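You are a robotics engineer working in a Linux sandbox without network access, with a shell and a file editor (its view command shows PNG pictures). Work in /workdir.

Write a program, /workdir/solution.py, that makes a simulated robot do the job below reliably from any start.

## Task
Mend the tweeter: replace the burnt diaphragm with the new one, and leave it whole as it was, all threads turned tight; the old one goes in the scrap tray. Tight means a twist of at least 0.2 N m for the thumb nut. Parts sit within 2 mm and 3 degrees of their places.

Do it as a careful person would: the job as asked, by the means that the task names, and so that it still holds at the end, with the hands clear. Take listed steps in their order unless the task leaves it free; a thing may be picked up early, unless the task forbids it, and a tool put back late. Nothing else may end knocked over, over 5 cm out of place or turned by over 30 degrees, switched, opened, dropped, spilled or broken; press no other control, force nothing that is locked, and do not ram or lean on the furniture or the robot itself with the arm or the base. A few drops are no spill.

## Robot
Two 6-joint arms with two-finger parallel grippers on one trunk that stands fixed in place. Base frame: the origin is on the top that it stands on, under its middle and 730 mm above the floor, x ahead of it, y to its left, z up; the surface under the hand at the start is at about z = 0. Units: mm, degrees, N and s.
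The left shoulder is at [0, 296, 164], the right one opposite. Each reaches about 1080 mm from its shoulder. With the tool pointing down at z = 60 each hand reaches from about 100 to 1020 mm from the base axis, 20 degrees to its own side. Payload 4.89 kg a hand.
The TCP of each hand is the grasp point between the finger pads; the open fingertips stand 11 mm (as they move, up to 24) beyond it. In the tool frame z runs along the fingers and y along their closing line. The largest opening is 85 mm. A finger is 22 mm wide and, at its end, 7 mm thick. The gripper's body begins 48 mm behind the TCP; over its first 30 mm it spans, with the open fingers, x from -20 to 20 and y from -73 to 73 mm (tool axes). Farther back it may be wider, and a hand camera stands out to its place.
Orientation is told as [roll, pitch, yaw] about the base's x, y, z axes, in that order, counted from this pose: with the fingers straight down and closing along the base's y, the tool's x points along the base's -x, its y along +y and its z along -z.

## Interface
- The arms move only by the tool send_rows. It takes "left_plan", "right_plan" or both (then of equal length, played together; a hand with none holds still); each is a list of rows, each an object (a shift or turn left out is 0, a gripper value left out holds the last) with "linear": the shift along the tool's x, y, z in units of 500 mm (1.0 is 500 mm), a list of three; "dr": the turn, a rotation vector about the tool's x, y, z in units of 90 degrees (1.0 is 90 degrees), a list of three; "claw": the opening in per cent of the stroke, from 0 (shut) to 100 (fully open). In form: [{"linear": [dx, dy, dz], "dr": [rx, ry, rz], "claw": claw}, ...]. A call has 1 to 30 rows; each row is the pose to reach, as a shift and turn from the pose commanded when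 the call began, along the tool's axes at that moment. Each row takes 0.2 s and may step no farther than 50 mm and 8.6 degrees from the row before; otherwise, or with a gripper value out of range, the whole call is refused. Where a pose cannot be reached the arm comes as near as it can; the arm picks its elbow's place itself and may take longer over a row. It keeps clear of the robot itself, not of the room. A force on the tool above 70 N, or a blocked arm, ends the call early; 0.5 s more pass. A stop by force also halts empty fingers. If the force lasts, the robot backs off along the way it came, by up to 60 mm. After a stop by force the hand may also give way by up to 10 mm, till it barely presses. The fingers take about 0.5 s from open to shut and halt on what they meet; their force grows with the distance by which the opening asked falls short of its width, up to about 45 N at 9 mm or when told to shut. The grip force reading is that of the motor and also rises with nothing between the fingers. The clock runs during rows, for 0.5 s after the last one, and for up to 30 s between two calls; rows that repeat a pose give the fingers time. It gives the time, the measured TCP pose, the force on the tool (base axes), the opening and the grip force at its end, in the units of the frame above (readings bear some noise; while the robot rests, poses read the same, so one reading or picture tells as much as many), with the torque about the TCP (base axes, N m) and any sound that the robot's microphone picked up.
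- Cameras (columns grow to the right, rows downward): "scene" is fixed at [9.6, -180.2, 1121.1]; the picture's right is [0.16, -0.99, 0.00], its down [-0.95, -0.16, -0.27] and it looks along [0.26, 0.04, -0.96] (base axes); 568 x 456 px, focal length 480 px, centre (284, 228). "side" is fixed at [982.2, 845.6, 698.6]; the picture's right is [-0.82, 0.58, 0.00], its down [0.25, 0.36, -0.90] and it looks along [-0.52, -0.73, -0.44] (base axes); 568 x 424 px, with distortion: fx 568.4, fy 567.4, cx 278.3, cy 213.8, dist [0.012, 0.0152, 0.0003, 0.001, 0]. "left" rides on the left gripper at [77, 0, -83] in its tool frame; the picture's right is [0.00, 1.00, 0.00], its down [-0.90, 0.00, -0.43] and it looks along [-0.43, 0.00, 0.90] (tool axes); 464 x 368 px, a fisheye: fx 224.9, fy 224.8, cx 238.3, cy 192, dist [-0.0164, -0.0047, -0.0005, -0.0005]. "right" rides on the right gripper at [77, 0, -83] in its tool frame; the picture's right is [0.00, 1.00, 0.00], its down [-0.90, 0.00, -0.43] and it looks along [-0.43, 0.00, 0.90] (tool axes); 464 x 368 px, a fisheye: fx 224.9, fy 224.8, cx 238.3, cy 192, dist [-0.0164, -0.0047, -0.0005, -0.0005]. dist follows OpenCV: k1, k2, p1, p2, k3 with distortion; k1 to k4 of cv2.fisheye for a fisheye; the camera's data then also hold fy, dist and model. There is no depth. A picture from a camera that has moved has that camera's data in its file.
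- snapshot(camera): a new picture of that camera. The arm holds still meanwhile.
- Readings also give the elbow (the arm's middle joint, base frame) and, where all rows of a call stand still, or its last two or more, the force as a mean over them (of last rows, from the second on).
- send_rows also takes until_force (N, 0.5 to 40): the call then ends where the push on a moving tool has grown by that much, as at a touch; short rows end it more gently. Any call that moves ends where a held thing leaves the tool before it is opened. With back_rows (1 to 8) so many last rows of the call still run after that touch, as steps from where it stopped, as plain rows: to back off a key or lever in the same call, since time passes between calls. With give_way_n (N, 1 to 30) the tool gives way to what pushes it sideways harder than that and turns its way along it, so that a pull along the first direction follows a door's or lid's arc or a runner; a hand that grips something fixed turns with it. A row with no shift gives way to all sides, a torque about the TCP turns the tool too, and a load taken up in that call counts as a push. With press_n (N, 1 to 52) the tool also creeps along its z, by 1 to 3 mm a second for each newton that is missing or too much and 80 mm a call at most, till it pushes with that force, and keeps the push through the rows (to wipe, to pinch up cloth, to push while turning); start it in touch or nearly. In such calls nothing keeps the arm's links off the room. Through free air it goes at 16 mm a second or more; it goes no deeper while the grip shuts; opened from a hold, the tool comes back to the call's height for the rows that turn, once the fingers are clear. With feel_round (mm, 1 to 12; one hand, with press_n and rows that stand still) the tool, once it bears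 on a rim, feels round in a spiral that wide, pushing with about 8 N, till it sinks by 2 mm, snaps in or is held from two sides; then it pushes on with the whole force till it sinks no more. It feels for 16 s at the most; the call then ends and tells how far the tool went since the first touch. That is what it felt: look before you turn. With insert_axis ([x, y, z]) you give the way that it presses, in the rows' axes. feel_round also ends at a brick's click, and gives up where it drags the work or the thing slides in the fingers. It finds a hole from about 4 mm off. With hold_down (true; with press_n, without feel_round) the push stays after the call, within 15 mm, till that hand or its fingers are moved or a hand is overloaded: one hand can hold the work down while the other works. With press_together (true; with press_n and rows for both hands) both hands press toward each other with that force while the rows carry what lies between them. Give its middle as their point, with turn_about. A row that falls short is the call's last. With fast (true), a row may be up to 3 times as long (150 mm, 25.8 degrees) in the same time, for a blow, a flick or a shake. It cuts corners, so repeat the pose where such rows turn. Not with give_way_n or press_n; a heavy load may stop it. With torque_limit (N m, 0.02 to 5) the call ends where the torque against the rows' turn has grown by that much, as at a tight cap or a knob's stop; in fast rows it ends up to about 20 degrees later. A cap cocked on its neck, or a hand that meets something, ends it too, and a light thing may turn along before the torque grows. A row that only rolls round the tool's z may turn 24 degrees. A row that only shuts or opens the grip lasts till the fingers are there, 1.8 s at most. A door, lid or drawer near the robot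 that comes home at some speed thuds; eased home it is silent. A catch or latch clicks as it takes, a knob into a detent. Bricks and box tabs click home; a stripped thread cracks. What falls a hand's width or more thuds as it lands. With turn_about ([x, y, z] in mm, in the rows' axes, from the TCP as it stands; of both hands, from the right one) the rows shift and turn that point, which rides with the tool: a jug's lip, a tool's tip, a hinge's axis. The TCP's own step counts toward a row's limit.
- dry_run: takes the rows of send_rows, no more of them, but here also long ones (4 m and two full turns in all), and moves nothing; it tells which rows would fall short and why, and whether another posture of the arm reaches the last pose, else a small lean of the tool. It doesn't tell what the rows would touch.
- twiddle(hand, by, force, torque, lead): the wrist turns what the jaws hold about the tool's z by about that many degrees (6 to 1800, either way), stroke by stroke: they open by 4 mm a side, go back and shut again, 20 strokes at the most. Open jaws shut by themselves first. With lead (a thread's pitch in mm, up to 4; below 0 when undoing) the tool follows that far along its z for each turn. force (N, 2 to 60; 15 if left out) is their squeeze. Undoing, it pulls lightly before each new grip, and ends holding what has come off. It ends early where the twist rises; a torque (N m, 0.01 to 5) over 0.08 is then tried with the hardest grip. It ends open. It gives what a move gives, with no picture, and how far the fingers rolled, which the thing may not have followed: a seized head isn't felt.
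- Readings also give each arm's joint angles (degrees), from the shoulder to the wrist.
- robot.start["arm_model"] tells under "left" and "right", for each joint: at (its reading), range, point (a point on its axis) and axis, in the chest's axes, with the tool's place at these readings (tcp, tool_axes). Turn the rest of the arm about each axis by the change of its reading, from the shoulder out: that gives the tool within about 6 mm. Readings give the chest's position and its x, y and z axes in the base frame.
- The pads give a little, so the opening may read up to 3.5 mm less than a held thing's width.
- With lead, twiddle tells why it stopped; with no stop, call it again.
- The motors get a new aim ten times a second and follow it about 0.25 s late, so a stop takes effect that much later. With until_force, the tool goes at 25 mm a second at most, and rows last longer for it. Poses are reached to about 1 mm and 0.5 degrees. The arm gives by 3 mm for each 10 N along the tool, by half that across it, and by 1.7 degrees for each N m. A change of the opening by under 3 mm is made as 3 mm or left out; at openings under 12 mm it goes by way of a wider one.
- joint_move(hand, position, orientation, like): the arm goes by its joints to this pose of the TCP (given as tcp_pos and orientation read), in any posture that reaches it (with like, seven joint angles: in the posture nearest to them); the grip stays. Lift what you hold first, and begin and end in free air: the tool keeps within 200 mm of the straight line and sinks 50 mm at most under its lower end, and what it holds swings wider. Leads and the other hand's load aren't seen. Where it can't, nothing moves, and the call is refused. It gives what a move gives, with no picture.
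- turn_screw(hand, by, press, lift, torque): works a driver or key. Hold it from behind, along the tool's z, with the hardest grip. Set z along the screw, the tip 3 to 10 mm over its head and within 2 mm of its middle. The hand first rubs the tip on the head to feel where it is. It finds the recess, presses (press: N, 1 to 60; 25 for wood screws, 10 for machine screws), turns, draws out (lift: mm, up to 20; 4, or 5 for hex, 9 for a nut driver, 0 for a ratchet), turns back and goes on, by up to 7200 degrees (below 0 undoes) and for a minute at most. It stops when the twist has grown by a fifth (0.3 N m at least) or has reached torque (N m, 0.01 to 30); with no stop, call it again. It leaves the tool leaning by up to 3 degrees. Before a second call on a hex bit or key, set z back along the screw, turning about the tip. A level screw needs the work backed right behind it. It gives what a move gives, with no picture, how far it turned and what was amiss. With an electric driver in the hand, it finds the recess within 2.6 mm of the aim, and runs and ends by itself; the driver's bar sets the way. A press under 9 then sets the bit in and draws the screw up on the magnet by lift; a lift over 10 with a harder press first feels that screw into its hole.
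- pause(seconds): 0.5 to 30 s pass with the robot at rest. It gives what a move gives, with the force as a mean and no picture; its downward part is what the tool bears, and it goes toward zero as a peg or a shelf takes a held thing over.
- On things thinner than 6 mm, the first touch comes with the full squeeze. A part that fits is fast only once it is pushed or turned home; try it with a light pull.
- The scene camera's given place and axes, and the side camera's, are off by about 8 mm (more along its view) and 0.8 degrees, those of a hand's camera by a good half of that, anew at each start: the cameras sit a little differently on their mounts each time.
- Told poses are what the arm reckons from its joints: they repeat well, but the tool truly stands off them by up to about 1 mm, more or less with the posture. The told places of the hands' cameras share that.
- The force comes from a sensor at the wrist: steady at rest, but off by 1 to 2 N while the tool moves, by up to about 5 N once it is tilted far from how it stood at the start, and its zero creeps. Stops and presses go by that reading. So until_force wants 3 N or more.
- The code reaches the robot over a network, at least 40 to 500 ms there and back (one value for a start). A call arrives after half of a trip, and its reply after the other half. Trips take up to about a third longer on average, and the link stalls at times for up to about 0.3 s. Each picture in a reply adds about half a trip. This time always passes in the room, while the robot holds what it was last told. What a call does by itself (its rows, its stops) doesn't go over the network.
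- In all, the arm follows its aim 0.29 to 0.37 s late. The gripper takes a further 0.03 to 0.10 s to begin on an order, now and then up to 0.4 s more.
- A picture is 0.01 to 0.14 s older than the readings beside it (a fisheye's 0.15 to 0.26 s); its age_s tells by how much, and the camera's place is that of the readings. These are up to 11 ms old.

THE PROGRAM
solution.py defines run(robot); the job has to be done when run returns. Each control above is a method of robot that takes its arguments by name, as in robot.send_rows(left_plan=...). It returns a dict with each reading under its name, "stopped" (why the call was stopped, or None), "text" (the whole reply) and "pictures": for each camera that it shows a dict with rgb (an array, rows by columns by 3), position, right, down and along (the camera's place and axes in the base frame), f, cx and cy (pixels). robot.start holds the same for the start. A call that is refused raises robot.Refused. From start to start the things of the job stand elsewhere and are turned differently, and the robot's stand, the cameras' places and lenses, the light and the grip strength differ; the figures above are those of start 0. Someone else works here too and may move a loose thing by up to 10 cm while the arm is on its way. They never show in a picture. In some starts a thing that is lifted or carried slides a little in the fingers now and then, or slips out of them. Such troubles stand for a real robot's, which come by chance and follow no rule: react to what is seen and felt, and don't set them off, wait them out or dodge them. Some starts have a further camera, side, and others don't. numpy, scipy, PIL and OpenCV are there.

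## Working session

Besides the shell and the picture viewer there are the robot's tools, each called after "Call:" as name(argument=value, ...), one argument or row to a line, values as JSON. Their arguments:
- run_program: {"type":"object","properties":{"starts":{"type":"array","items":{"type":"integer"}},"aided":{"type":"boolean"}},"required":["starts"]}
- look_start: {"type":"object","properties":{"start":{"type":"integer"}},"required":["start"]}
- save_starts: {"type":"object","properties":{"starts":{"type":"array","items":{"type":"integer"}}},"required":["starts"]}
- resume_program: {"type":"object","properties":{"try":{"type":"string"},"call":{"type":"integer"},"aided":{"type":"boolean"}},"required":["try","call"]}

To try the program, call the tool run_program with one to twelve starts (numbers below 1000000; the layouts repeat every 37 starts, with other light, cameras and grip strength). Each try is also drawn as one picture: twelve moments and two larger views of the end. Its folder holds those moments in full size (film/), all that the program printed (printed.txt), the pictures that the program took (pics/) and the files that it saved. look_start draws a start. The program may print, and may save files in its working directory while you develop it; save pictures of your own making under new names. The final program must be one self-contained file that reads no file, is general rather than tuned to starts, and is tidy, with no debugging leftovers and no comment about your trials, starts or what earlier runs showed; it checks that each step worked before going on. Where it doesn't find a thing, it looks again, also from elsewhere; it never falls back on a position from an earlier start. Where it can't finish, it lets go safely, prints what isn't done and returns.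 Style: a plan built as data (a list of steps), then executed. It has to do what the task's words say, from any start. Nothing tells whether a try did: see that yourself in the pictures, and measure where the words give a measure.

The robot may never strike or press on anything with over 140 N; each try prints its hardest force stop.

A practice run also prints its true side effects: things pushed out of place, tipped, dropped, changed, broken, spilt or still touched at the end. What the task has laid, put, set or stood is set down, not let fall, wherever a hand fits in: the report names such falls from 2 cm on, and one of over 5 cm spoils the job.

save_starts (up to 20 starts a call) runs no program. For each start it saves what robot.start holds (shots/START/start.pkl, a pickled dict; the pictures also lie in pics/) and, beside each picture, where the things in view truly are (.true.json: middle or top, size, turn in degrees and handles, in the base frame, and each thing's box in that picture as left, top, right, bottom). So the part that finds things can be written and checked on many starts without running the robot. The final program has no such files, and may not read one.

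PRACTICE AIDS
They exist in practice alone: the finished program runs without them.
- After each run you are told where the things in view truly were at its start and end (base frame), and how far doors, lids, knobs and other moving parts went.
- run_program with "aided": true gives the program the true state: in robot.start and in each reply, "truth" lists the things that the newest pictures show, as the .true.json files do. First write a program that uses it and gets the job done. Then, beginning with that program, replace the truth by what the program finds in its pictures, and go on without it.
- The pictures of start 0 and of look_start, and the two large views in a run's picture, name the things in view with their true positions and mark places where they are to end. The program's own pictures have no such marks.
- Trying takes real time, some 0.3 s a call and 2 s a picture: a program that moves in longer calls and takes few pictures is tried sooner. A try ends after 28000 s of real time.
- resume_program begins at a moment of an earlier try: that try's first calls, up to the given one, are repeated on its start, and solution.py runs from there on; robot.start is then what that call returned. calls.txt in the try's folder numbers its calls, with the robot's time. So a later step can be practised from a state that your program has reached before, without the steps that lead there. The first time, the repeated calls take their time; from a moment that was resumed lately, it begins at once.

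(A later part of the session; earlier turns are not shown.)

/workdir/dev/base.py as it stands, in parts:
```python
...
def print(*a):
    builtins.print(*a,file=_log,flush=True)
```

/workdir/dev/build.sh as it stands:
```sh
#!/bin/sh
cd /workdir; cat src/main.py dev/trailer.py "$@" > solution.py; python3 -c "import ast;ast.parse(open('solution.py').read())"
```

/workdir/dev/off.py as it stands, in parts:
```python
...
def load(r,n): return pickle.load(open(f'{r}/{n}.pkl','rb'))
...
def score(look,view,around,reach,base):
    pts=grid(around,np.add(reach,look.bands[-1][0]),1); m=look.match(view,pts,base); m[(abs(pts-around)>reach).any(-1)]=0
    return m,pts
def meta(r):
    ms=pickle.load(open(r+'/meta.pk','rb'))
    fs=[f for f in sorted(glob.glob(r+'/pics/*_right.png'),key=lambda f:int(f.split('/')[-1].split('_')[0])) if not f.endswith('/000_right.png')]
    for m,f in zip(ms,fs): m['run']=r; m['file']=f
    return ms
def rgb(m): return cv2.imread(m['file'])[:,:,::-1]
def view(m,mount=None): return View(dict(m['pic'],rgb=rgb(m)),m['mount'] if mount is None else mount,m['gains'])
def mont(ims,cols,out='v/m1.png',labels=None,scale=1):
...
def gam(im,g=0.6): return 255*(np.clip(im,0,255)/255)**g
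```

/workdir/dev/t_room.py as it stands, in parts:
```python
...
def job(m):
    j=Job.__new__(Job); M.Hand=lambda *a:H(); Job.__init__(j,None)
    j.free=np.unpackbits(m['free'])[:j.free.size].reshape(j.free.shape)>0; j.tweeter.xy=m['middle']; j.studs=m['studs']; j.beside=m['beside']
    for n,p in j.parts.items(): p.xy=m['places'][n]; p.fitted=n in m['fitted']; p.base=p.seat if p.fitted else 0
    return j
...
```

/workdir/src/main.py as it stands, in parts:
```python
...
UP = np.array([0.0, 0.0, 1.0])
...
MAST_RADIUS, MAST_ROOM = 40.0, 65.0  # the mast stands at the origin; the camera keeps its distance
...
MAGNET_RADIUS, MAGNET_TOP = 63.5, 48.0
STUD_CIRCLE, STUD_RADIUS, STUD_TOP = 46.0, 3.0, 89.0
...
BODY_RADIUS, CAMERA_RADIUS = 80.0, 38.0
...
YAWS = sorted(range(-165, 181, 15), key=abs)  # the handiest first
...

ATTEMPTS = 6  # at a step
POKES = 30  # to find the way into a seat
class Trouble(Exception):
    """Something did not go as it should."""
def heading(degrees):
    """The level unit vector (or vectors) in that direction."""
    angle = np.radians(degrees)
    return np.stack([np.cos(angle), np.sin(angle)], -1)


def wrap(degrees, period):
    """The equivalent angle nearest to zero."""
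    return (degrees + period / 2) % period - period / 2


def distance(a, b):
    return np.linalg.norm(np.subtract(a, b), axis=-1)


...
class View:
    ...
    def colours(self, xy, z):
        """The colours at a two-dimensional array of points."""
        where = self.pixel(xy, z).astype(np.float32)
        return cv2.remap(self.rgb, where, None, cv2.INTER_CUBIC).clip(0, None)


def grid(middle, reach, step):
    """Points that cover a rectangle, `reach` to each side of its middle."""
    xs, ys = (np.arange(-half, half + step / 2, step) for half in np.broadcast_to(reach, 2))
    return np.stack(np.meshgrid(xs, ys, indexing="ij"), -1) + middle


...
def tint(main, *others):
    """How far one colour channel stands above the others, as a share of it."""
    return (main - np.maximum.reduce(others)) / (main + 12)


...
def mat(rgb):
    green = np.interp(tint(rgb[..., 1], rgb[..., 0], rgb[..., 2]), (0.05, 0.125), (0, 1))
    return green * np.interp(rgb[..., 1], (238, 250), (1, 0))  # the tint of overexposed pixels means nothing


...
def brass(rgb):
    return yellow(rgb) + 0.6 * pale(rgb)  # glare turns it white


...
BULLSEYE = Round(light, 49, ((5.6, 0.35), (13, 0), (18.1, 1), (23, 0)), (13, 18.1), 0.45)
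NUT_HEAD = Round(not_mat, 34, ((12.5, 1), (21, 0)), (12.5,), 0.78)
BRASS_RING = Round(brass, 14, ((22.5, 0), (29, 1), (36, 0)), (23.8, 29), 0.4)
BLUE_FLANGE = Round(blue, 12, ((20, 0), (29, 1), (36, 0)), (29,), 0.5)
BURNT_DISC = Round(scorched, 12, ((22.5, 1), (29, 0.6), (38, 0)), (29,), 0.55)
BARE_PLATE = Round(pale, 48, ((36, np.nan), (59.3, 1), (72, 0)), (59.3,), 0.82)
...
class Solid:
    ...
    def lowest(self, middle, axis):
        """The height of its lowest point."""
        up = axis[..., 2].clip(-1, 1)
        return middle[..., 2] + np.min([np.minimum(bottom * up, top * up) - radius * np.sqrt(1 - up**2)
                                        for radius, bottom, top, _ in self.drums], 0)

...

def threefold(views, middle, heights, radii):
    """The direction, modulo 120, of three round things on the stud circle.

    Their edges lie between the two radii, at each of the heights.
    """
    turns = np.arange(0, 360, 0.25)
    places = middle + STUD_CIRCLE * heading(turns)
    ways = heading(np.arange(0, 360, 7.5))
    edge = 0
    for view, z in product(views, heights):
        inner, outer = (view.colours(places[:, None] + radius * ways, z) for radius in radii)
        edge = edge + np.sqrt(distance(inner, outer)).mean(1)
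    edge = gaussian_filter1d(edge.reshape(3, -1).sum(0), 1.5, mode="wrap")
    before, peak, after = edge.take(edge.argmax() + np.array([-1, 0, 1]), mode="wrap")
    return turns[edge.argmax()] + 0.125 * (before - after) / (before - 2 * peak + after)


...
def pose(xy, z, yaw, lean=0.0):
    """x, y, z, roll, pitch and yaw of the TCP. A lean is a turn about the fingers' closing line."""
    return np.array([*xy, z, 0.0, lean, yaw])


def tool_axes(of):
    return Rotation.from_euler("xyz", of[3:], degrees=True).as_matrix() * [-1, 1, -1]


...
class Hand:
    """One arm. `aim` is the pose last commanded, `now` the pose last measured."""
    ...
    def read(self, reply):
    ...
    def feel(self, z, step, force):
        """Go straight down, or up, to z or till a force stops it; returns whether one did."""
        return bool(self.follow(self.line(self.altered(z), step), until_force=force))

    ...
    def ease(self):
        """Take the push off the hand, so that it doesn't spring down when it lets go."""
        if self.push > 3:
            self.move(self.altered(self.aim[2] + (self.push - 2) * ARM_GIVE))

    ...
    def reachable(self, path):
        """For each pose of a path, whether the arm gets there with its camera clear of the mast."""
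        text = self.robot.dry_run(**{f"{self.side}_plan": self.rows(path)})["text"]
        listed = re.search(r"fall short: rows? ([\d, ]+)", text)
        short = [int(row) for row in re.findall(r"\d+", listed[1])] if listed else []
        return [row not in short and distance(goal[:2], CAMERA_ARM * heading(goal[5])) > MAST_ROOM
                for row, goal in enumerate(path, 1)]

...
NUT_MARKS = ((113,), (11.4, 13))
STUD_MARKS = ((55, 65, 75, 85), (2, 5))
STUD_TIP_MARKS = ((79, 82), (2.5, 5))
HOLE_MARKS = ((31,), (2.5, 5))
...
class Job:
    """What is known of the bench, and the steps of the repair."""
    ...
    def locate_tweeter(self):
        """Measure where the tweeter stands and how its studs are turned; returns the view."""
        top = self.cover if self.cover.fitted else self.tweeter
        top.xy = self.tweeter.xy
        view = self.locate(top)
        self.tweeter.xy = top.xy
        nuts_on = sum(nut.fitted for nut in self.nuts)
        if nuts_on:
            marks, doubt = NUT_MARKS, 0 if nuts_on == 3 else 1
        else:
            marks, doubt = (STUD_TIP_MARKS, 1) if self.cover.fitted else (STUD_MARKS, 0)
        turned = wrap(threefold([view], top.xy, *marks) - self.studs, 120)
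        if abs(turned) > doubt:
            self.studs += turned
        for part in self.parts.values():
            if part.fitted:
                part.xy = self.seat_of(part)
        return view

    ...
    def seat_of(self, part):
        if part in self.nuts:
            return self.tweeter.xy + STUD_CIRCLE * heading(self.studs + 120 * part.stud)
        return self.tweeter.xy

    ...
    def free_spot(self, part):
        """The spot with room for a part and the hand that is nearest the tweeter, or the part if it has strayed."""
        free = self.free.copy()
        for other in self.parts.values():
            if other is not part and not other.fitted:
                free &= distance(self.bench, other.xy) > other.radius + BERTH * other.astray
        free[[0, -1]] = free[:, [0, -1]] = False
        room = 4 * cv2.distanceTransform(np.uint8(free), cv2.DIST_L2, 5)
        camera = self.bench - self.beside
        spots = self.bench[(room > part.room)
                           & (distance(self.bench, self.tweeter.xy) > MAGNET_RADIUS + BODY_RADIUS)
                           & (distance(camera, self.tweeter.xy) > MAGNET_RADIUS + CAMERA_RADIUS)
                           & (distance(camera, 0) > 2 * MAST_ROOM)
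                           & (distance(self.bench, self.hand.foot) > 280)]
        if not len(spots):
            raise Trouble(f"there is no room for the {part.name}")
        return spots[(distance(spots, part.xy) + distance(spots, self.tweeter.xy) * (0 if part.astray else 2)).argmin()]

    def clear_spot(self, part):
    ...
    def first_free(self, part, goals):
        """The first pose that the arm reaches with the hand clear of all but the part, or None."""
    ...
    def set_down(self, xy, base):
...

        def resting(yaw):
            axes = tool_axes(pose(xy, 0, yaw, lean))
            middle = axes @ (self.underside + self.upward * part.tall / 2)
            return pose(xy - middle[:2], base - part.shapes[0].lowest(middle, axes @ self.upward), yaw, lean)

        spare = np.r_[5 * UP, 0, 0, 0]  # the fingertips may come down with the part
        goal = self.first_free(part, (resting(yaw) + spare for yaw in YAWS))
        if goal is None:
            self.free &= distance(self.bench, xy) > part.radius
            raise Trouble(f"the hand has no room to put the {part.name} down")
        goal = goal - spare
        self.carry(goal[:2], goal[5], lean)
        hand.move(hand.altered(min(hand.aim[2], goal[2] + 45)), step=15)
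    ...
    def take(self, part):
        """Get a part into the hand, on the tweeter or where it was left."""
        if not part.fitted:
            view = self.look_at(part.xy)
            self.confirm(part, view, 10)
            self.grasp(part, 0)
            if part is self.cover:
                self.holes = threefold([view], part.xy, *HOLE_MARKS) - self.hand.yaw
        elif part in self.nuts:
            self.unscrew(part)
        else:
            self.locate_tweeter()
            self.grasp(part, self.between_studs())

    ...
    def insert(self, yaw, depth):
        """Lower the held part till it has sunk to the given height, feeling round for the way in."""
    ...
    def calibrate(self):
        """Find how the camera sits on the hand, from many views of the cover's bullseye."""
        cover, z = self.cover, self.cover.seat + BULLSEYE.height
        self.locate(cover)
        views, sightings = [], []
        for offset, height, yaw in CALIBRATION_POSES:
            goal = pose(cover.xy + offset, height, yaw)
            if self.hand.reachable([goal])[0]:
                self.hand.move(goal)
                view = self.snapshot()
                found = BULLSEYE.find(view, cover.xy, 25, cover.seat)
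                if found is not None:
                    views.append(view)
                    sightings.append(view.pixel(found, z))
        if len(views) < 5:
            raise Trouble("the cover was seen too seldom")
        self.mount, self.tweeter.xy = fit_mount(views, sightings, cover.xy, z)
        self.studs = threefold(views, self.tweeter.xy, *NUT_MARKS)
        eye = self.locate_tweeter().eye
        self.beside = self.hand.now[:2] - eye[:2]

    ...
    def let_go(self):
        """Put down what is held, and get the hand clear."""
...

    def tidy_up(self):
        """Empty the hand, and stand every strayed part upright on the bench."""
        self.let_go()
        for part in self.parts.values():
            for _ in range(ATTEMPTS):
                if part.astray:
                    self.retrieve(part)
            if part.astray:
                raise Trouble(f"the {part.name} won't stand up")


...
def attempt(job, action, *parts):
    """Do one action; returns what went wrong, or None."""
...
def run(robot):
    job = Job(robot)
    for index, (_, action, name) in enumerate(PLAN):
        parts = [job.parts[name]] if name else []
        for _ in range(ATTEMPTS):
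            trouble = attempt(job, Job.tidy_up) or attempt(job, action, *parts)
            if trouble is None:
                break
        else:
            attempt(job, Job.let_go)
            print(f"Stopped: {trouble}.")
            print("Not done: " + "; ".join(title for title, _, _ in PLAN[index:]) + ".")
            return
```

View /workdir/v/m1.png

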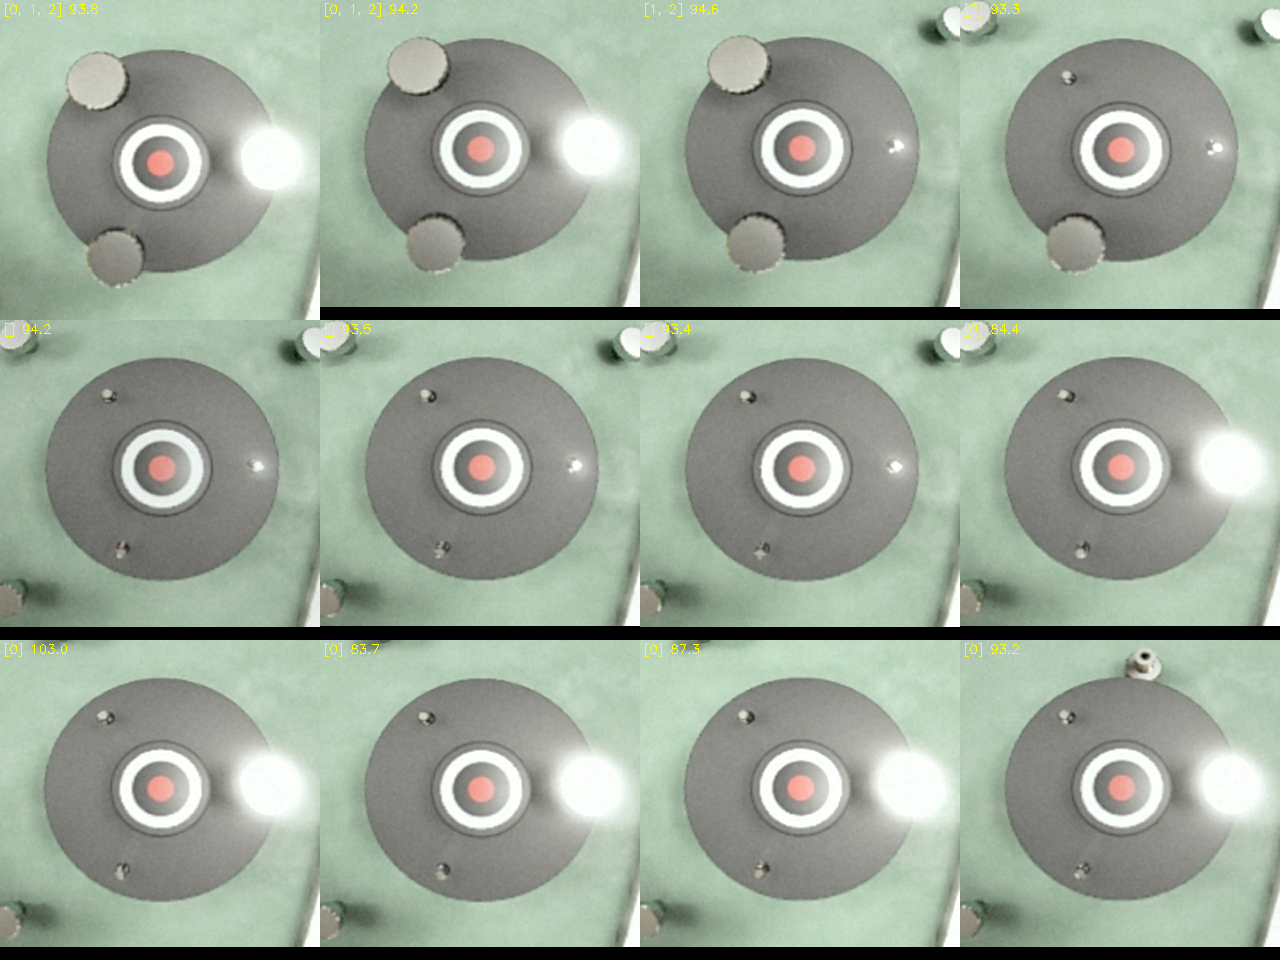

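```bash
cd /workdir; cat > dev/t_studs3.py <<'E'
import sys; sys.path.insert(0,'dev')
from off import *
cs=pickle.load(open('dev/studs.pk','rb'))
def curve(v,middle,near,marks):
    turns=near+np.arange(-60,60,0.25); ways=heading(np.arange(0,360,7.5)); out=[]
    for k,(hs,radii) in enumerate(marks):
        places=middle+STUD_CIRCLE*heading(turns+120*k); e=0
        for z in hs:
            a,b=(v.colours(places[:,None]+r*ways,z) for r in radii)
            e=e+np.sqrt(distance(a,b)).mean(1)/len(hs)
        out.append(e)
    return turns,np.array(out)
def peak(turns,e):
    e=gaussian_filter1d(e,1.5,mode='wrap'); b,p,a=e.take(e.argmax()+np.array([-1,0,1]),mode='wrap')
    t=turns[e.argmax()]+0.125*(b-a)/(b-2*p+a)
    far=abs(turns-t)>5
    return t,p-e[far].max()
ref={}
for c in cs:
    if not c['cover']: ref.setdefault(c['run'],[]).append(c['t'])
res={}
for c in cs:
    if c['run'] not in ref or not c['cover']: continue
    r=ref[c['run']]; r0=r[0]+np.median(wrap(np.array(r)-r[0],120))
    v=view(c['m'])
    marks=[NUT_MARKS if k in c['nuts'] else STUD_TIP_MARKS for k in range(3)]
    turns,es=curve(v,c['mid'],c['studs'],marks)
    t,mg=peak(turns,es.sum(0))
    res.setdefault((len(c['nuts']),c['step'].split()[0]),[]).append((wrap(c['t']-r0,120),wrap(t-r0,120),mg))
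    if abs(wrap(t-r0,120))>1.3 or mg<1.5: print(c['run'],c['nuts'],c['step'],res[(len(c['nuts']),c['step'].split()[0])][-1])
for k in sorted(res):
    a=np.array(res[k]); print(k,len(a),'old mean %.2f rms %.2f max %.1f'%(a[:,0].mean(),np.sqrt((a[:,0]**2).mean()),abs(a[:,0]).max()),'new mean %.2f rms %.2f max %.1f'%(a[:,1].mean(),np.sqrt((a[:,1]**2).mean()),abs(a[:,1]).max()),'margin min %.2f'%a[:,2].min())
E
OMP_NUM_THREADS=1 python3 dev/t_studs3.py
```

```text
runs/019_start1006 [] remove cover (np.float64(1.3803906589746475), np.float64(1.3739239647984505), np.float32(9.623867))
runs/019_start1016 [2] remove nut 3 (np.float64(-1.1543470453470945), np.float64(-1.307224870659411), np.float32(10.665759))
runs/019_start1016 [0, 1] refit nut 3 (np.float64(-1.2412197683006525), np.float64(-1.3686447199434042), np.float32(11.823883))
runs/019_start1016 [0, 1] refit nut 3 (np.float64(-1.3694047015160322), np.float64(-1.4875155549962074), np.float32(11.823203))
runs/019_start1016 [0, 1] refit nut 3 (np.float64(-1.412443457171321), np.float64(-1.7692368440330029), np.float32(12.830241))
runs/019_start1016 [0, 1] refit nut 3 (np.float64(-1.3453879859298468), np.float64(-1.7000663001090288), np.float32(11.885216))
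runs/019_start1016 [0, 1] refit nut 3 (np.float64(-1.2336805472150445), np.float64(-1.3562178183346987), np.float32(13.071716))
runs/019_start1016 [0, 1] refit nut 3 (np.float64(-1.0791621562093496), np.float64(-1.5180568490177393), np.float32(12.812056))
runs/019_start999 [0, 1] refit nut 3 (np.float64(-1.720237411558628), np.float64(-1.6444800309836864), np.float32(11.393716))
runs/019_start999 [0, 1] refit nut 3 (np.float64(-1.749609351158142), np.float64(-1.8722222354263067), np.float32(9.389588))
runs/019_start999 [0, 1, 2] check_tight nut 1 (np.float64(-1.7847381383180618), np.float64(-1.783727716654539), np.float32(12.235914))
runs/019_start999 [0, 1, 2] check_tight nut 2 (np.float64(-1.792930006980896), np.float64(-1.7839229047531262), np.float32(12.881588))
runs/020_start1005 [2] x_remove nut 3 (np.float64(-1.546174231916666), np.float64(-1.4937741793692112), np.float32(12.319523))
runs/024_start1051 [0, 1] refit nut 3 (np.float64(-1.6722309738397598), np.float64(-1.5763234533369541), np.float32(12.010763))
runs/024_start1051 [0, 1, 2] check_tight nut 1 (np.float64(-2.2482221499085426), np.float64(-2.2467149905860424), np.float32(11.697435))
runs/024_start1051 [0, 1, 2] check_tight nut 2 (np.float64(-2.163415476679802), np.float64(-2.1674243733286858), np.float32(12.183449))
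runs/025_start1064 [0, 1, 2] check_tight nut 1 (np.float64(-1.4302896540611982), np.float64(-1.4266623314470053), np.float32(15.395722))
runs/025_start1064 [0, 1, 2] check_tight nut 2 (np.float64(-1.409464905038476), np.float64(-1.411262033507228), np.float32(15.172913))
(0, 'refit') 67 old mean 0.02 rms 0.45 max 0.9 new mean 0.03 rms 0.45 max 0.9 margin min 7.04
(0, 'remove') 52 old mean 0.32 rms 0.54 max 1.4 new mean 0.32 rms 0.54 max 1.4 margin min 5.67
(0, 'x_maybe') 4 old mean -0.39 rms 0.62 max 1.1 new mean -0.39 rms 0.63 max 1.1 margin min 8.16
(1, 'refit') 43 old mean -0.89 rms 2.86 max 10.6 new mean -0.15 rms 0.49 max 1.2 margin min 5.11
(1, 'remove') 52 old mean 0.04 rms 0.67 max 1.3 new mean 0.07 rms 0.53 max 1.3 margin min 8.82
(1, 'x_remove') 4 old mean -0.11 rms 0.88 max 1.5 new mean 0.01 rms 0.89 max 1.5 margin min 12.32
(2, 'refit') 51 old mean -0.61 rms 0.81 max 1.7 new mean -0.62 rms 0.87 max 1.9 margin min 8.39
(2, 'remove') 52 old mean -0.02 rms 0.46 max 1.1 new mean -0.07 rms 0.42 max 1.0 margin min 9.84
(2, 'x_remove') 4 old mean -0.32 rms 0.63 max 1.2 new mean -0.31 rms 0.63 max 1.3 margin min 14.37
(3, 'calibrate') 41 old mean -0.04 rms 0.29 max 0.8 new mean -0.04 rms 0.29 max 0.8 margin min 8.75
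(3, 'check_tight') 50 old mean -0.62 rms 0.87 max 2.2 new mean -0.62 rms 0.87 max 2.2 margin min 10.28
(3, 'remove') 52 old mean -0.09 rms 0.27 max 1.0 new mean -0.09 rms 0.27 max 1.0 margin min 10.99
(3, 'x_remove') 5 old mean -0.15 rms 0.34 max 0.6 new mean -0.16 rms 0.34 max 0.6 margin min 14.32
```

```bash
cd /workdir; python3 - <<'E'
p='src/main.py'; s=open(p).read()
def rep(a,b):
    global s
    assert s.count(a)==1,(s.count(a),a)
    s=s.replace(a,b)
rep('''    green = np.interp(tint(rgb[..., 1], rgb[..., 0], rgb[..., 2]), (0.05, 0.125), (0, 1))
    return green * np.interp(rgb[..., 1], (238, 250), (1, 0))  # the tint of overexposed pixels means nothing
''','''    return np.interp(tint(rgb[..., 1], rgb[..., 0], rgb[..., 2]), (0.05, 0.125), (0, 1))
''')
rep('''def threefold(views, middle, heights, radii):
    """The direction, modulo 120, of three round things on the stud circle.

    Their edges lie between the two radii, at each of the heights.
    """
    turns = np.arange(0, 360, 0.25)
    places = middle + STUD_CIRCLE * heading(turns)
    ways = heading(np.arange(0, 360, 7.5))
    edge = 0
    for view, z in product(views, heights):
        inner, outer = (view.colours(places[:, None] + radius * ways, z) for radius in radii)
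        edge = edge + np.sqrt(distance(inner, outer)).mean(1)
    edge = gaussian_filter1d(edge.reshape(3, -1).sum(0), 1.5, mode="wrap")
''','''def threefold(views, middle, marks, near=60.0):
    """The direction, within 60 degrees of `near`, of the first of three round things on the stud circle.

    The marks tell for each of them at which heights it has an edge, and between which two radii.
    """
    turns = near + np.arange(-60, 60, 0.25)
    ways = heading(np.arange(0, 360, 7.5))
    edge = 0
    for index, (heights, radii) in enumerate(marks):
        places = middle + STUD_CIRCLE * heading(turns + 120 * index)
        for view, z in product(views, heights):
            inner, outer = (view.colours(places[:, None] + radius * ways, z) for radius in radii)
            edge = edge + np.sqrt(distance(inner, outer)).mean(1) / len(heights)
    edge = gaussian_filter1d(edge, 1.5, mode="wrap")
''')
rep('''        nuts_on = sum(nut.fitted for nut in self.nuts)
        if nuts_on:
            marks, doubt = NUT_MARKS, 0 if nuts_on == 3 else 1
        else:
            marks, doubt = (STUD_TIP_MARKS, 1) if self.cover.fitted else (STUD_MARKS, 0)
        turned = wrap(threefold([view], top.xy, *marks) - self.studs, 120)
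        if abs(turned) > doubt:
            self.studs += turned
''','''        bare = STUD_TIP_MARKS if self.cover.fitted else STUD_MARKS
        marks = [NUT_MARKS if nut.fitted else bare for nut in self.nuts]
        seen = threefold([view], top.xy, marks, self.studs)
        if STUD_TIP_MARKS not in marks or abs(seen - self.studs) > 1:  # the tips show it less exactly
            self.studs = seen
''')
rep("threefold([view], part.xy, *HOLE_MARKS)","threefold([view], part.xy, [HOLE_MARKS] * 3)")
rep("threefold(views, self.tweeter.xy, *NUT_MARKS)","threefold(views, self.tweeter.xy, [NUT_MARKS] * 3)")
rep("ATTEMPTS = 6  # at a step","ATTEMPTS = 8  # at a step")
rep('''        def resting(yaw):
            axes = tool_axes(pose(xy, 0, yaw, lean))
            middle = axes @ (self.underside + self.upward * part.tall / 2)
            return pose(xy - middle[:2], base - part.shapes[0].lowest(middle, axes @ self.upward), yaw, lean)

        spare = np.r_[5 * UP, 0, 0, 0]  # the fingertips may come down with the part
        goal = self.first_free(part, (resting(yaw) + spare for yaw in YAWS))
        if goal is None:
            self.free &= distance(self.bench, xy) > part.radius
            raise Trouble(f"the hand has no room to put the {part.name} down")
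        goal = goal - spare
''','''        def hovering(gap, yaw):
            axes = tool_axes(pose(xy, 0, yaw, lean))
            middle = axes @ (self.underside + self.upward * part.tall / 2)
            return pose(xy - middle[:2], base + gap - part.shapes[0].lowest(middle, axes @ self.upward), yaw, lean)

        gaps = (5, 10, 15)  # the fingertips may come down with the part, or a little before it
        goal = self.first_free(part, (hovering(gap, yaw) for gap, yaw in product(gaps, YAWS)))
        if goal is None:
            self.free &= distance(self.bench, xy) > part.radius
            raise Trouble(f"the hand has no room to put the {part.name} down")
        goal[2] -= gaps[0]
''')
rep('''    def tidy_up(self):
''','''    def give_up(self):
        """Let go for good: on a free spot or, failing that, on what lies beneath the hand."""
        if attempt(self, Job.let_go) and self.held is not None:
            self.hand.feel(0, 2, 3)
            self.hand.ease()
            self.held = None
            self.let_go()

    def tidy_up(self):
''')
rep('''            attempt(job, Job.let_go)
            print(''','''            attempt(job, Job.give_up)
            print(''')
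open(p,'w').write(s)
E
cat dev/t_fake.py; echo ------; cat dev/t_room.py; echo ------; cat dev/t_grips2.py
```

```text
import sys; sys.path.insert(0,'/workdir/dev')
from off import *
# spots and carry paths for the recorded benches
class H:
    foot=np.array([0,-296.])
    def line(s,g,st): return Hand.line(s,g,st)
    def rise(s,z,step=0): s.aim=s.aim.copy(); s.aim[2]=max(z,s.aim[2])
    def go(s,p): s.path=p; s.aim=p[-1]
for r in sorted(glob.glob('runs/019_*')+glob.glob('runs/02[012]_*')):
    m=[m for m in meta(r) if m['step'].startswith('remove')][0]
    j=Job.__new__(Job); M.Hand=lambda *a:H(); Job.__init__(j,None); j.check_held=lambda:None
    j.free=np.unpackbits(m['free'])[:j.free.size].reshape(j.free.shape)>0; j.tweeter.xy=m['middle']; j.studs=m['studs']; j.beside=m['beside']
    for p in j.parts.values(): p.xy=j.seat_of(p)
    j.new.xy=m['places']['new diaphragm']; o=[]
    for p in (*j.nuts,j.cover,j.ring,j.burnt):
        try: p.xy=j.free_spot(p); o.append('%4.0f'%distance(p.xy,j.tweeter.xy)); p.fitted=False; p.base=0
        except Trouble: o.append('none')
    j.burnt.astray=True; j.held=j.new; j.underside=25*UP; j.hand.aim=pose(j.new.xy,29,0); j.carry(j.tweeter.xy,30)
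    print(r[-4:],*o,' z',*np.round(j.hand.path[::2,2]-25).astype(int))
------
import sys; sys.path.insert(0,'/workdir/dev')
from off import *
class H:
    foot=np.array([0,-296.])
    def reachable(s,p): return [True]*len(p)
def job(m):
    j=Job.__new__(Job); M.Hand=lambda *a:H(); Job.__init__(j,None)
    j.free=np.unpackbits(m['free'])[:j.free.size].reshape(j.free.shape)>0; j.tweeter.xy=m['middle']; j.studs=m['studs']; j.beside=m['beside']
    for n,p in j.parts.items(): p.xy=m['places'][n]; p.fitted=n in m['fitted']; p.base=p.seat if p.fitted else 0
    return j
if __name__=='__main__':
  for r,name,mid,ax in ((1048,'ring',[254,-82,7],[0,0,1]),(1049,'ring',[238,-97,25],None),(1043,'burnt diaphragm',[190,-7,28],None)):
    m=meta('runs/023_start%d'%r)[-1]; j=job(m); print(r,j.tweeter.xy,{n:np.round(p.xy) for n,p in j.parts.items()})
    l=[x for x in open('runs/023_start%d/log.txt'%r) if 'search(%s) ->'%name in x][-1]; print(l[18:130])
    print([x[18:90] for x in open('runs/023_start%d/log.txt'%r) if ' dry ' in x][-2:])
------
import sys; sys.path.insert(0,'/workdir/dev')
from t_room import *
import time
def full(r):
    ms=meta(r); j=job(ms[-1])
    for m in ms:
        for t in m['truth'] or []:
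            if t['name']=='scrap tray': j.scrap_tray.xy=np.array(t['centre'][:2],float); j.scrap_tray.corner=t['yaw']+45
            if t['name']=='white spares tray': j.spares_tray.xy=np.array(t['centre'][:2],float); j.spares_tray.corner=t['yaw']+45
    return j
for r,name,mid,a in ((1054,'nut 3',[319,-169.7,11],[-0.06,0.96,0.27]),(1059,'ring',[313,-97,65.3],[0.23,0.28,0.93])):
    j=full('runs/024_start%d'%r); p=j.parts[name]; p.astray=True
    t=time.time(); g=j.grips(p,Lie(1,np.array(mid,float),unit(np.array(a)))); t1=time.time(); goal=j.first_free(p,g)
    print(name,len(g),goal,'idx',None if goal is None else [i for i,x in enumerate(g) if x is goal],'%.1f %.1f'%(t1-t,time.time()-t1))
```

```bash
cd /workdir; cat > dev/t_margin.py <<'E'
import sys; sys.path.insert(0,'/workdir/dev')
from t_room import *
rows=[]
for r in sorted(r for b in ('019','020','022','023','024','025') for r in glob.glob(f'runs/{b}_*')):
    ms=meta(r); m=[m for m in ms if m['step'].startswith(('remove','x_'))][0]
    sv=[m for m in ms if m['step']=='survey'][1:3]
    def fresh():
        j=job(m); j.free[:]=False
        for s in sv: j.free|=mat(cv2.blur(view(s).colours(j.bench,0),(2,2)))>0.5
        for p in j.parts.values():
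            if p.fitted: p.xy=j.seat_of(p)
        return j
    j0=fresh(); free=j0.free.copy(); best=None
    for extra in range(0,40,4):
        j=job(m); j.free=free.copy()
        for p in j.parts.values():
            if p.fitted: p.xy=j.seat_of(p)
            p.room+=extra
        try:
            ds=[]
            for p in (*j.nuts,j.cover,j.ring):
                p.xy=j.free_spot(p); p.fitted=False; p.base=0; ds.append(int(distance(p.xy,j.tweeter.xy)))
        except Trouble as e: break
        if extra==0: d0=ds
        best=extra
    rows.append((best if best is not None else -1,r[5:],int(r[-4:].lstrip('t'))%37,round(free.mean(),2),d0))
for x in sorted(rows)[:14]: print(x)
print(len(rows))
E
OMP_NUM_THREADS=1 python3 dev/t_margin.py
```

```text
(0, '022_start1028', 29, np.float64(0.77), [144, 143, 145, 146, 163])
(0, '022_start1029', 30, np.float64(0.76), [146, 143, 143, 348, 212])
(0, '024_start1057', 21, np.float64(0.77), [143, 143, 143, 273, 143])
(0, '025_start1065', 29, np.float64(0.77), [144, 143, 145, 146, 160])
(0, '025_start1066', 30, np.float64(0.77), [148, 143, 143, 348, 153])
(4, '019_start1022', 23, np.float64(0.76), [143, 144, 143, 156, 218])
(4, '022_start1027', 28, np.float64(0.76), [144, 144, 143, 146, 399])
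(4, '024_start1059', 23, np.float64(0.77), [143, 145, 144, 144, 219])
(4, '025_start1059', 23, np.float64(0.77), [143, 145, 144, 144, 219])
(4, '025_start1064', 28, np.float64(0.79), [144, 144, 144, 401, 143])
(8, '019_start1000', 1, np.float64(0.78), [144, 146, 145, 172, 254])
(8, '019_start999', 0, np.float64(0.77), [143, 144, 149, 143, 178])
(8, '020_start1009', 10, np.float64(0.77), [144, 144, 143, 172, 216])
(8, '020_start1014', 15, np.float64(0.76), [145, 143, 143, 143, 163])
72
```

```bash
cd /workdir; cat > dev/t_margin2.py <<'E'
import sys; sys.path.insert(0,'/workdir/dev')
from t_room import *
ims=[];lab=[]
for r in ['022_start1028','022_start1029','024_start1057','019_start1022','022_start1027','019_start999']:
    r='runs/'+r
    ms=meta(r); m=[m for m in ms if m['step'].startswith(('remove','x_'))][0]
    sv=[m for m in ms if m['step']=='survey'][1:3]
    j=job(m); j.free[:]=False
    for s in sv: j.free|=mat(cv2.blur(view(s).colours(j.bench,0),(2,2)))>0.5
    for p in j.parts.values():
        if p.fitted: p.xy=j.seat_of(p)
    im=gam(view(sv[0]).colours(j.bench,0))*np.where(j.free,1,0.45)[...,None]
    b=j.bench; cam=b-j.beside
    ok=(distance(b,j.tweeter.xy)>MAGNET_RADIUS+BODY_RADIUS)&(distance(cam,j.tweeter.xy)>MAGNET_RADIUS+CAMERA_RADIUS)&(distance(cam,0)>2*MAST_ROOM)&(distance(b,j.hand.foot)>280)
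    im[~ok]=im[~ok]*[1,0.75,1]
    for p in (*j.nuts,j.cover,j.ring):
        p.xy=j.free_spot(p); p.fitted=False; p.base=0
        im[abs(distance(b,p.xy)-p.radius)<3]=(0,0,255)
    ims.append(im[::-1,::-1]); lab.append(r[-4:])
mont(ims,2,'v/m1.png',lab,3)
E
OMP_NUM_THREADS=1 python3 dev/t_margin2.py
```

```text
(no output)
```

View /workdir/v/m1.png

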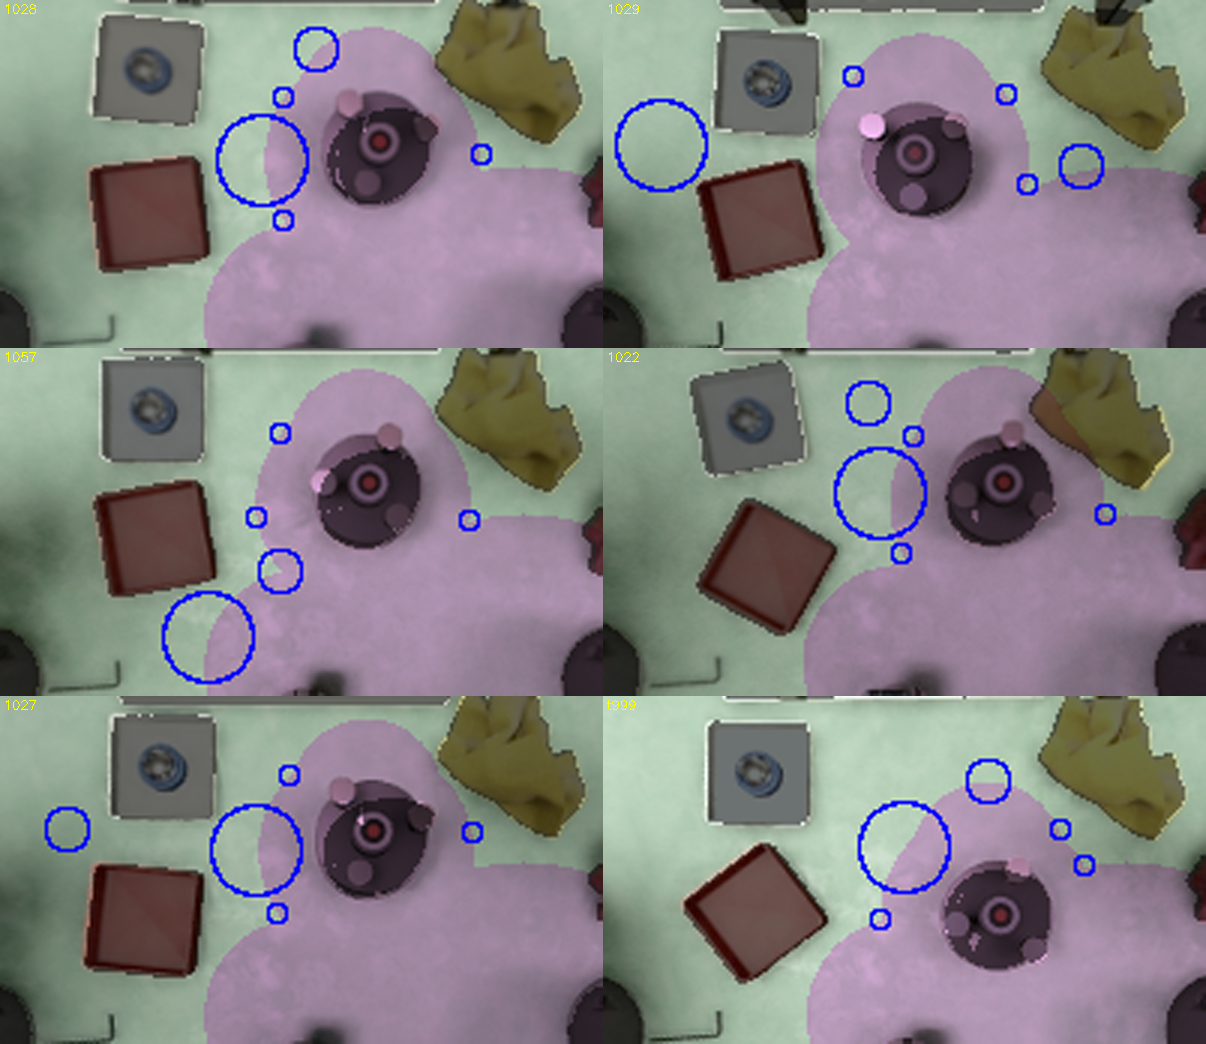

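```bash
cd /workdir; python3 - <<'E'
p='src/main.py'; s=open(p).read()
def rep(a,b):
    global s
    assert s.count(a)==1,(s.count(a),a)
    s=s.replace(a,b)
rep('''        room = 4 * cv2.distanceTransform(np.uint8(free), cv2.DIST_L2, 5)
        camera = self.bench - self.beside
        spots = self.bench[(room > part.room)
                           & (distance(self.bench, self.tweeter.xy) > MAGNET_RADIUS + BODY_RADIUS)
                           & (distance(camera, self.tweeter.xy) > MAGNET_RADIUS + CAMERA_RADIUS)
                           & (distance(camera, 0) > 2 * MAST_ROOM)
                           & (distance(self.bench, self.hand.foot) > 280)]
        if not len(spots):
            raise Trouble(f"there is no room for the {part.name}")
''','''        camera = self.bench - self.beside
        handy = ((distance(self.bench, self.tweeter.xy) > MAGNET_RADIUS + BODY_RADIUS)
                 & (distance(camera, self.tweeter.xy) > MAGNET_RADIUS + CAMERA_RADIUS)
                 & (distance(camera, 0) > 2 * MAST_ROOM)
                 & (distance(self.bench, self.hand.foot) > 280))
        room = 4 * cv2.distanceTransform(np.uint8(free), cv2.DIST_L2, 5) * handy
        if room.max() < part.room - 8:
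            raise Trouble(f"there is no room for the {part.name}")
        spots = self.bench[room >= min(part.room + 1, room.max())]
''')
open(p,'w').write(s)
E
OMP_NUM_THREADS=1 python3 dev/t_margin.py
cat > /tmp/x_reach.py <<'E'
def run(robot):
    h = Hand(robot, "right")
    for r in (180, 200, 220, 240, 260):
        for a in (0, 30, 60):
            xy = h.foot + r * heading(a)
            print(r, a, [int(h.reachable([g])[0]) for g in (pose(xy, 22, 0), pose(xy, 57, 0), pose(xy, 170, 0), pose(xy + [77, 0], 170, 0))])
E
cat src/main.py /tmp/x_reach.py > solution.py
```

```text
(8, '022_start1028', 29, np.float64(0.77), [144, 143, 145, 150, 163])
(8, '024_start1057', 21, np.float64(0.77), [143, 143, 143, 273, 143])
(8, '025_start1065', 29, np.float64(0.77), [144, 143, 145, 150, 162])
(8, '025_start1066', 30, np.float64(0.77), [148, 143, 143, 373, 153])
(12, '022_start1027', 28, np.float64(0.76), [144, 144, 143, 146, 399])
(12, '022_start1029', 30, np.float64(0.76), [146, 143, 143, 348, 212])
(12, '025_start1069', 33, np.float64(0.77), [143, 143, 144, 146, 305])
(16, '019_start1000', 1, np.float64(0.78), [144, 146, 145, 172, 255])
(16, '019_start1022', 23, np.float64(0.76), [143, 144, 143, 160, 219])
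(16, '019_start999', 0, np.float64(0.77), [143, 144, 150, 143, 178])
(16, '020_start1009', 10, np.float64(0.77), [144, 144, 143, 172, 218])
(16, '020_start1014', 15, np.float64(0.76), [145, 143, 143, 143, 176])
(16, '020_start1017', 18, np.float64(0.77), [143, 143, 145, 383, 410])
(16, '022_start1032', 33, np.float64(0.78), [143, 144, 144, 143, 143])
72
```

Call:
run_program(
  starts=[999],
  aided=true,
)

```text
start 999: the program ran to its end; ended at 4 s after 60 calls; force stops 0; side effects: none; picture: runs/026_start999/film.png
truly, at the start (base frame, mm): tweeter magnet middle [210.0, -111.0, 45.0], turned -108.0 degrees; diaphragm middle [395.0, 188.0, 15.0], turned -91.0 degrees; back cover middle [210.0, -111.0, 73.0], turned -108.0 degrees; thumb nut middle [253.0, -126.0, 96.0], turned -108.0 degrees; thumb nut middle [200.0, -66.0, 96.0], turned -108.0 degrees; thumb nut middle [175.0, -142.0, 96.0], turned -108.0 degrees; scrap top [216.0, 189.0, 4.0], turned -53.0 degrees; tweeter leaflet middle [594.0, 27.0, 133.0], turned -89.0 degrees; white spares tray middle [395.0, 188.0, 8.0], turned -91.0 degrees; red band t-shirt middle [268.0, -488.0, 27.0], its own corners (two of the hem, then the upper outer ends) [[188.0, -450.0, 2.0], [296.0, -590.0, 2.0], [317.0, -529.0, 25.0], [260.0, -394.0, 1.0]], the middle of its top edge [347.0, -509.0, 2.0], 21% lying open; duster middle [411.0, -269.0, 17.0], its own corners [[500.0, -216.0, 1.0], [453.0, -267.0, 1.0], [425.0, -354.0, 2.0], [423.0, -280.0, 47.0]], 30% lying open; scrap tray middle [216.0, 189.0, 12.0], turned -53.0 degrees
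truly, at the end (base frame, mm): tweeter magnet middle [210.0, -111.0, 45.0], turned -108.0 degrees; diaphragm middle [395.0, 188.0, 15.0], turned -91.0 degrees; back cover middle [210.0, -111.0, 73.0], turned -108.0 degrees; thumb nut middle [253.0, -126.0, 96.0], turned -108.0 degrees; thumb nut middle [200.0, -66.0, 96.0], turned -108.0 degrees; thumb nut middle [175.0, -142.0, 96.0], turned -108.0 degrees; scrap top [216.0, 189.0, 4.0], turned -53.0 degrees; tweeter leaflet middle [594.0, 27.0, 133.0], turned -89.0 degrees; white spares tray middle [395.0, 188.0, 8.0], turned -91.0 degrees; red band t-shirt middle [268.0, -488.0, 27.0], its own corners (two of the hem, then the upper outer ends) [[188.0, -450.0, 2.0], [296.0, -590.0, 2.0], [317.0, -529.0, 25.0], [260.0, -394.0, 1.0]], the middle of its top edge [347.0, -509.0, 2.0], 21% lying open; duster middle [411.0, -269.0, 17.0], its own corners [[500.0, -216.0, 1.0], [453.0, -267.0, 1.0], [425.0, -354.0, 2.0], [423.0, -280.0, 47.0]], 30% lying open; scrap tray middle [216.0, 189.0, 12.0], turned -53.0 degrees
180 0 [0, 0, 0, 1]
180 30 [0, 0, 1, 1]
180 60 [0, 0, 1, 1]
200 0 [0, 0, 0, 1]
200 30 [0, 0, 1, 1]
200 60 [0, 0, 1, 1]
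220 0 [0, 1, 1, 1]
220 30 [0, 0, 1, 1]
220 60 [0, 0, 1, 1]
240 0 [0, 1, 1, 1]
240 30 [0, 1, 1, 1]
240 60 [0, 1, 1, 1]
260 0 [1, 1, 1, 1]
260 30 [1, 1, 1, 1]
260 60 [1, 1, 1, 1]
```

```bash
cd /workdir; cat > dev/t_scores.py <<'E'
import sys; sys.path.insert(0,'/workdir/dev')
from off import *
looks={'light':BULLSEYE,'not_mat':NUT_HEAD,'brass':BRASS_RING,'blue':BLUE_FLANGE,'scorched':BURNT_DISC,'pale':BARE_PLATE}
res={}
for r in sorted(r for b in ('019','020','022','023','024','025') for r in glob.glob(f'runs/{b}_*')):
    for m in meta(r):
        for cue,base,around,found,sc in m.get('finds',[]):
            if found is None or cue not in looks or distance(around,found)>12: continue
            if m['step'] in('survey','calibrate'): continue
            v=view(m); s,_=score(looks[cue],v,found,3,base)
            close='near' if m['now'][2]<160 else 'above'
            res.setdefault((cue,base>10,close),[]).append((float(s.max()),r[5:],m['file'],found,base,{k:m[k] for k in('pic','mount','gains','file')}))
for k in sorted(res):
    a=sorted(res[k],key=lambda x:x[0]); print(k,len(a),'thr',looks[k[0]].least,' '.join('%.2f(%s)'%(x[0],x[1][-4:]) for x in a[:6]),'median %.2f'%a[len(a)//2][0])
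pickle.dump(res,open('dev/scores.pk','wb'))
E
OMP_NUM_THREADS=1 python3 dev/t_scores.py
```

```text
('blue', False, 'above') 150 thr 0.5 0.68(1064) 0.70(1064) 0.74(1065) 0.80(1033) 0.80(1026) 0.80(1042) median 0.91
('blue', False, 'near') 57 thr 0.5 0.73(1032) 0.76(1064) 0.76(1032) 0.78(1070) 0.78(1046) 0.78(1032) median 0.81
('blue', True, 'above') 30 thr 0.5 0.68(1064) 0.82(1011) 0.83(1045) 0.83(1000) 0.83(1008) 0.85(1026) median 0.90
('brass', False, 'above') 69 thr 0.4 0.41(1054) 0.47(1061) 0.48(1054) 0.55(1061) 0.55(1064) 0.56(1064) median 0.84
('brass', False, 'near') 25 thr 0.4 0.71(1061) 0.72(1069) 0.74(1062) 0.74(1062) 0.74(1068) 0.76(1063) median 0.81
('brass', True, 'above') 18 thr 0.4 0.66(1052) 0.66(1058) 0.67(1056) 0.67(1069) 0.67(1045) 0.68(1051) median 0.71
('brass', True, 'near') 41 thr 0.4 0.56(1041) 0.57(1047) 0.59(1040) 0.59(1027) 0.59(1034) 0.60(1036) median 0.65
('light', False, 'above') 92 thr 0.45 0.59(1054) 0.61(1054) 0.62(1025) 0.62(1037) 0.89(1064) 0.89(1064) median 0.96
('light', False, 'near') 34 thr 0.45 0.69(1051) 0.69(1070) 0.69(1064) 0.70(1059) 0.72(1056) 0.72(1068) median 0.75
('light', True, 'above') 523 thr 0.45 0.61(1015) 0.71(1001) 0.88(1013) 0.88(1013) 0.91(1069) 0.91(1046) median 0.96
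('light', True, 'near') 69 thr 0.45 0.68(1068) 0.68(1017) 0.70(1013) 0.71(1021) 0.72(1051) 0.72(1059) median 0.81
('not_mat', False, 'above') 287 thr 0.78 0.94(1046) 0.95(1036) 0.95(1046) 0.96(1032) 0.96(1064) 0.96(1061) median 0.98
('not_mat', False, 'near') 94 thr 0.78 0.85(1063) 0.87(1063) 0.92(1064) 0.93(1064) 0.94(1011) 0.94(1064) median 0.96
('pale', False, 'above') 316 thr 0.82 0.92(1046) 0.92(1046) 0.92(1046) 0.92(1046) 0.94(1061) 0.95(1061) median 0.97
('scorched', False, 'above') 18 thr 0.55 0.89(1060) 0.91(1060) 0.92(1054) 0.92(1064) 0.93(1066) 0.93(1056) median 0.95
('scorched', True, 'near') 19 thr 0.55 0.88(1068) 0.88(1051) 0.88(1070) 0.89(1064) 0.89(1062) 0.89(1057) median 0.90
```

```bash
cd /workdir; cat > dev/t_scores2.py <<'E'
import sys; sys.path.insert(0,'/workdir/dev')
from off import *
res=pickle.load(open('dev/scores.pk','rb'))
a=sorted(res[('brass',False,'above')],key=lambda x:x[0])
ims=[];lab=[]
for s,r,f,found,base,m in a[:9]+a[30:33]:
    c=view(m).colours(grid(found,45,0.5),14)
    ims+= [c,brass(c)*150]; lab+=['%s %.2f'%(r[-4:],s),'']
mont(ims,6,'v/m1.png',lab,1.1)
E
python3 dev/t_scores2.py
```

```text
(no output)
```

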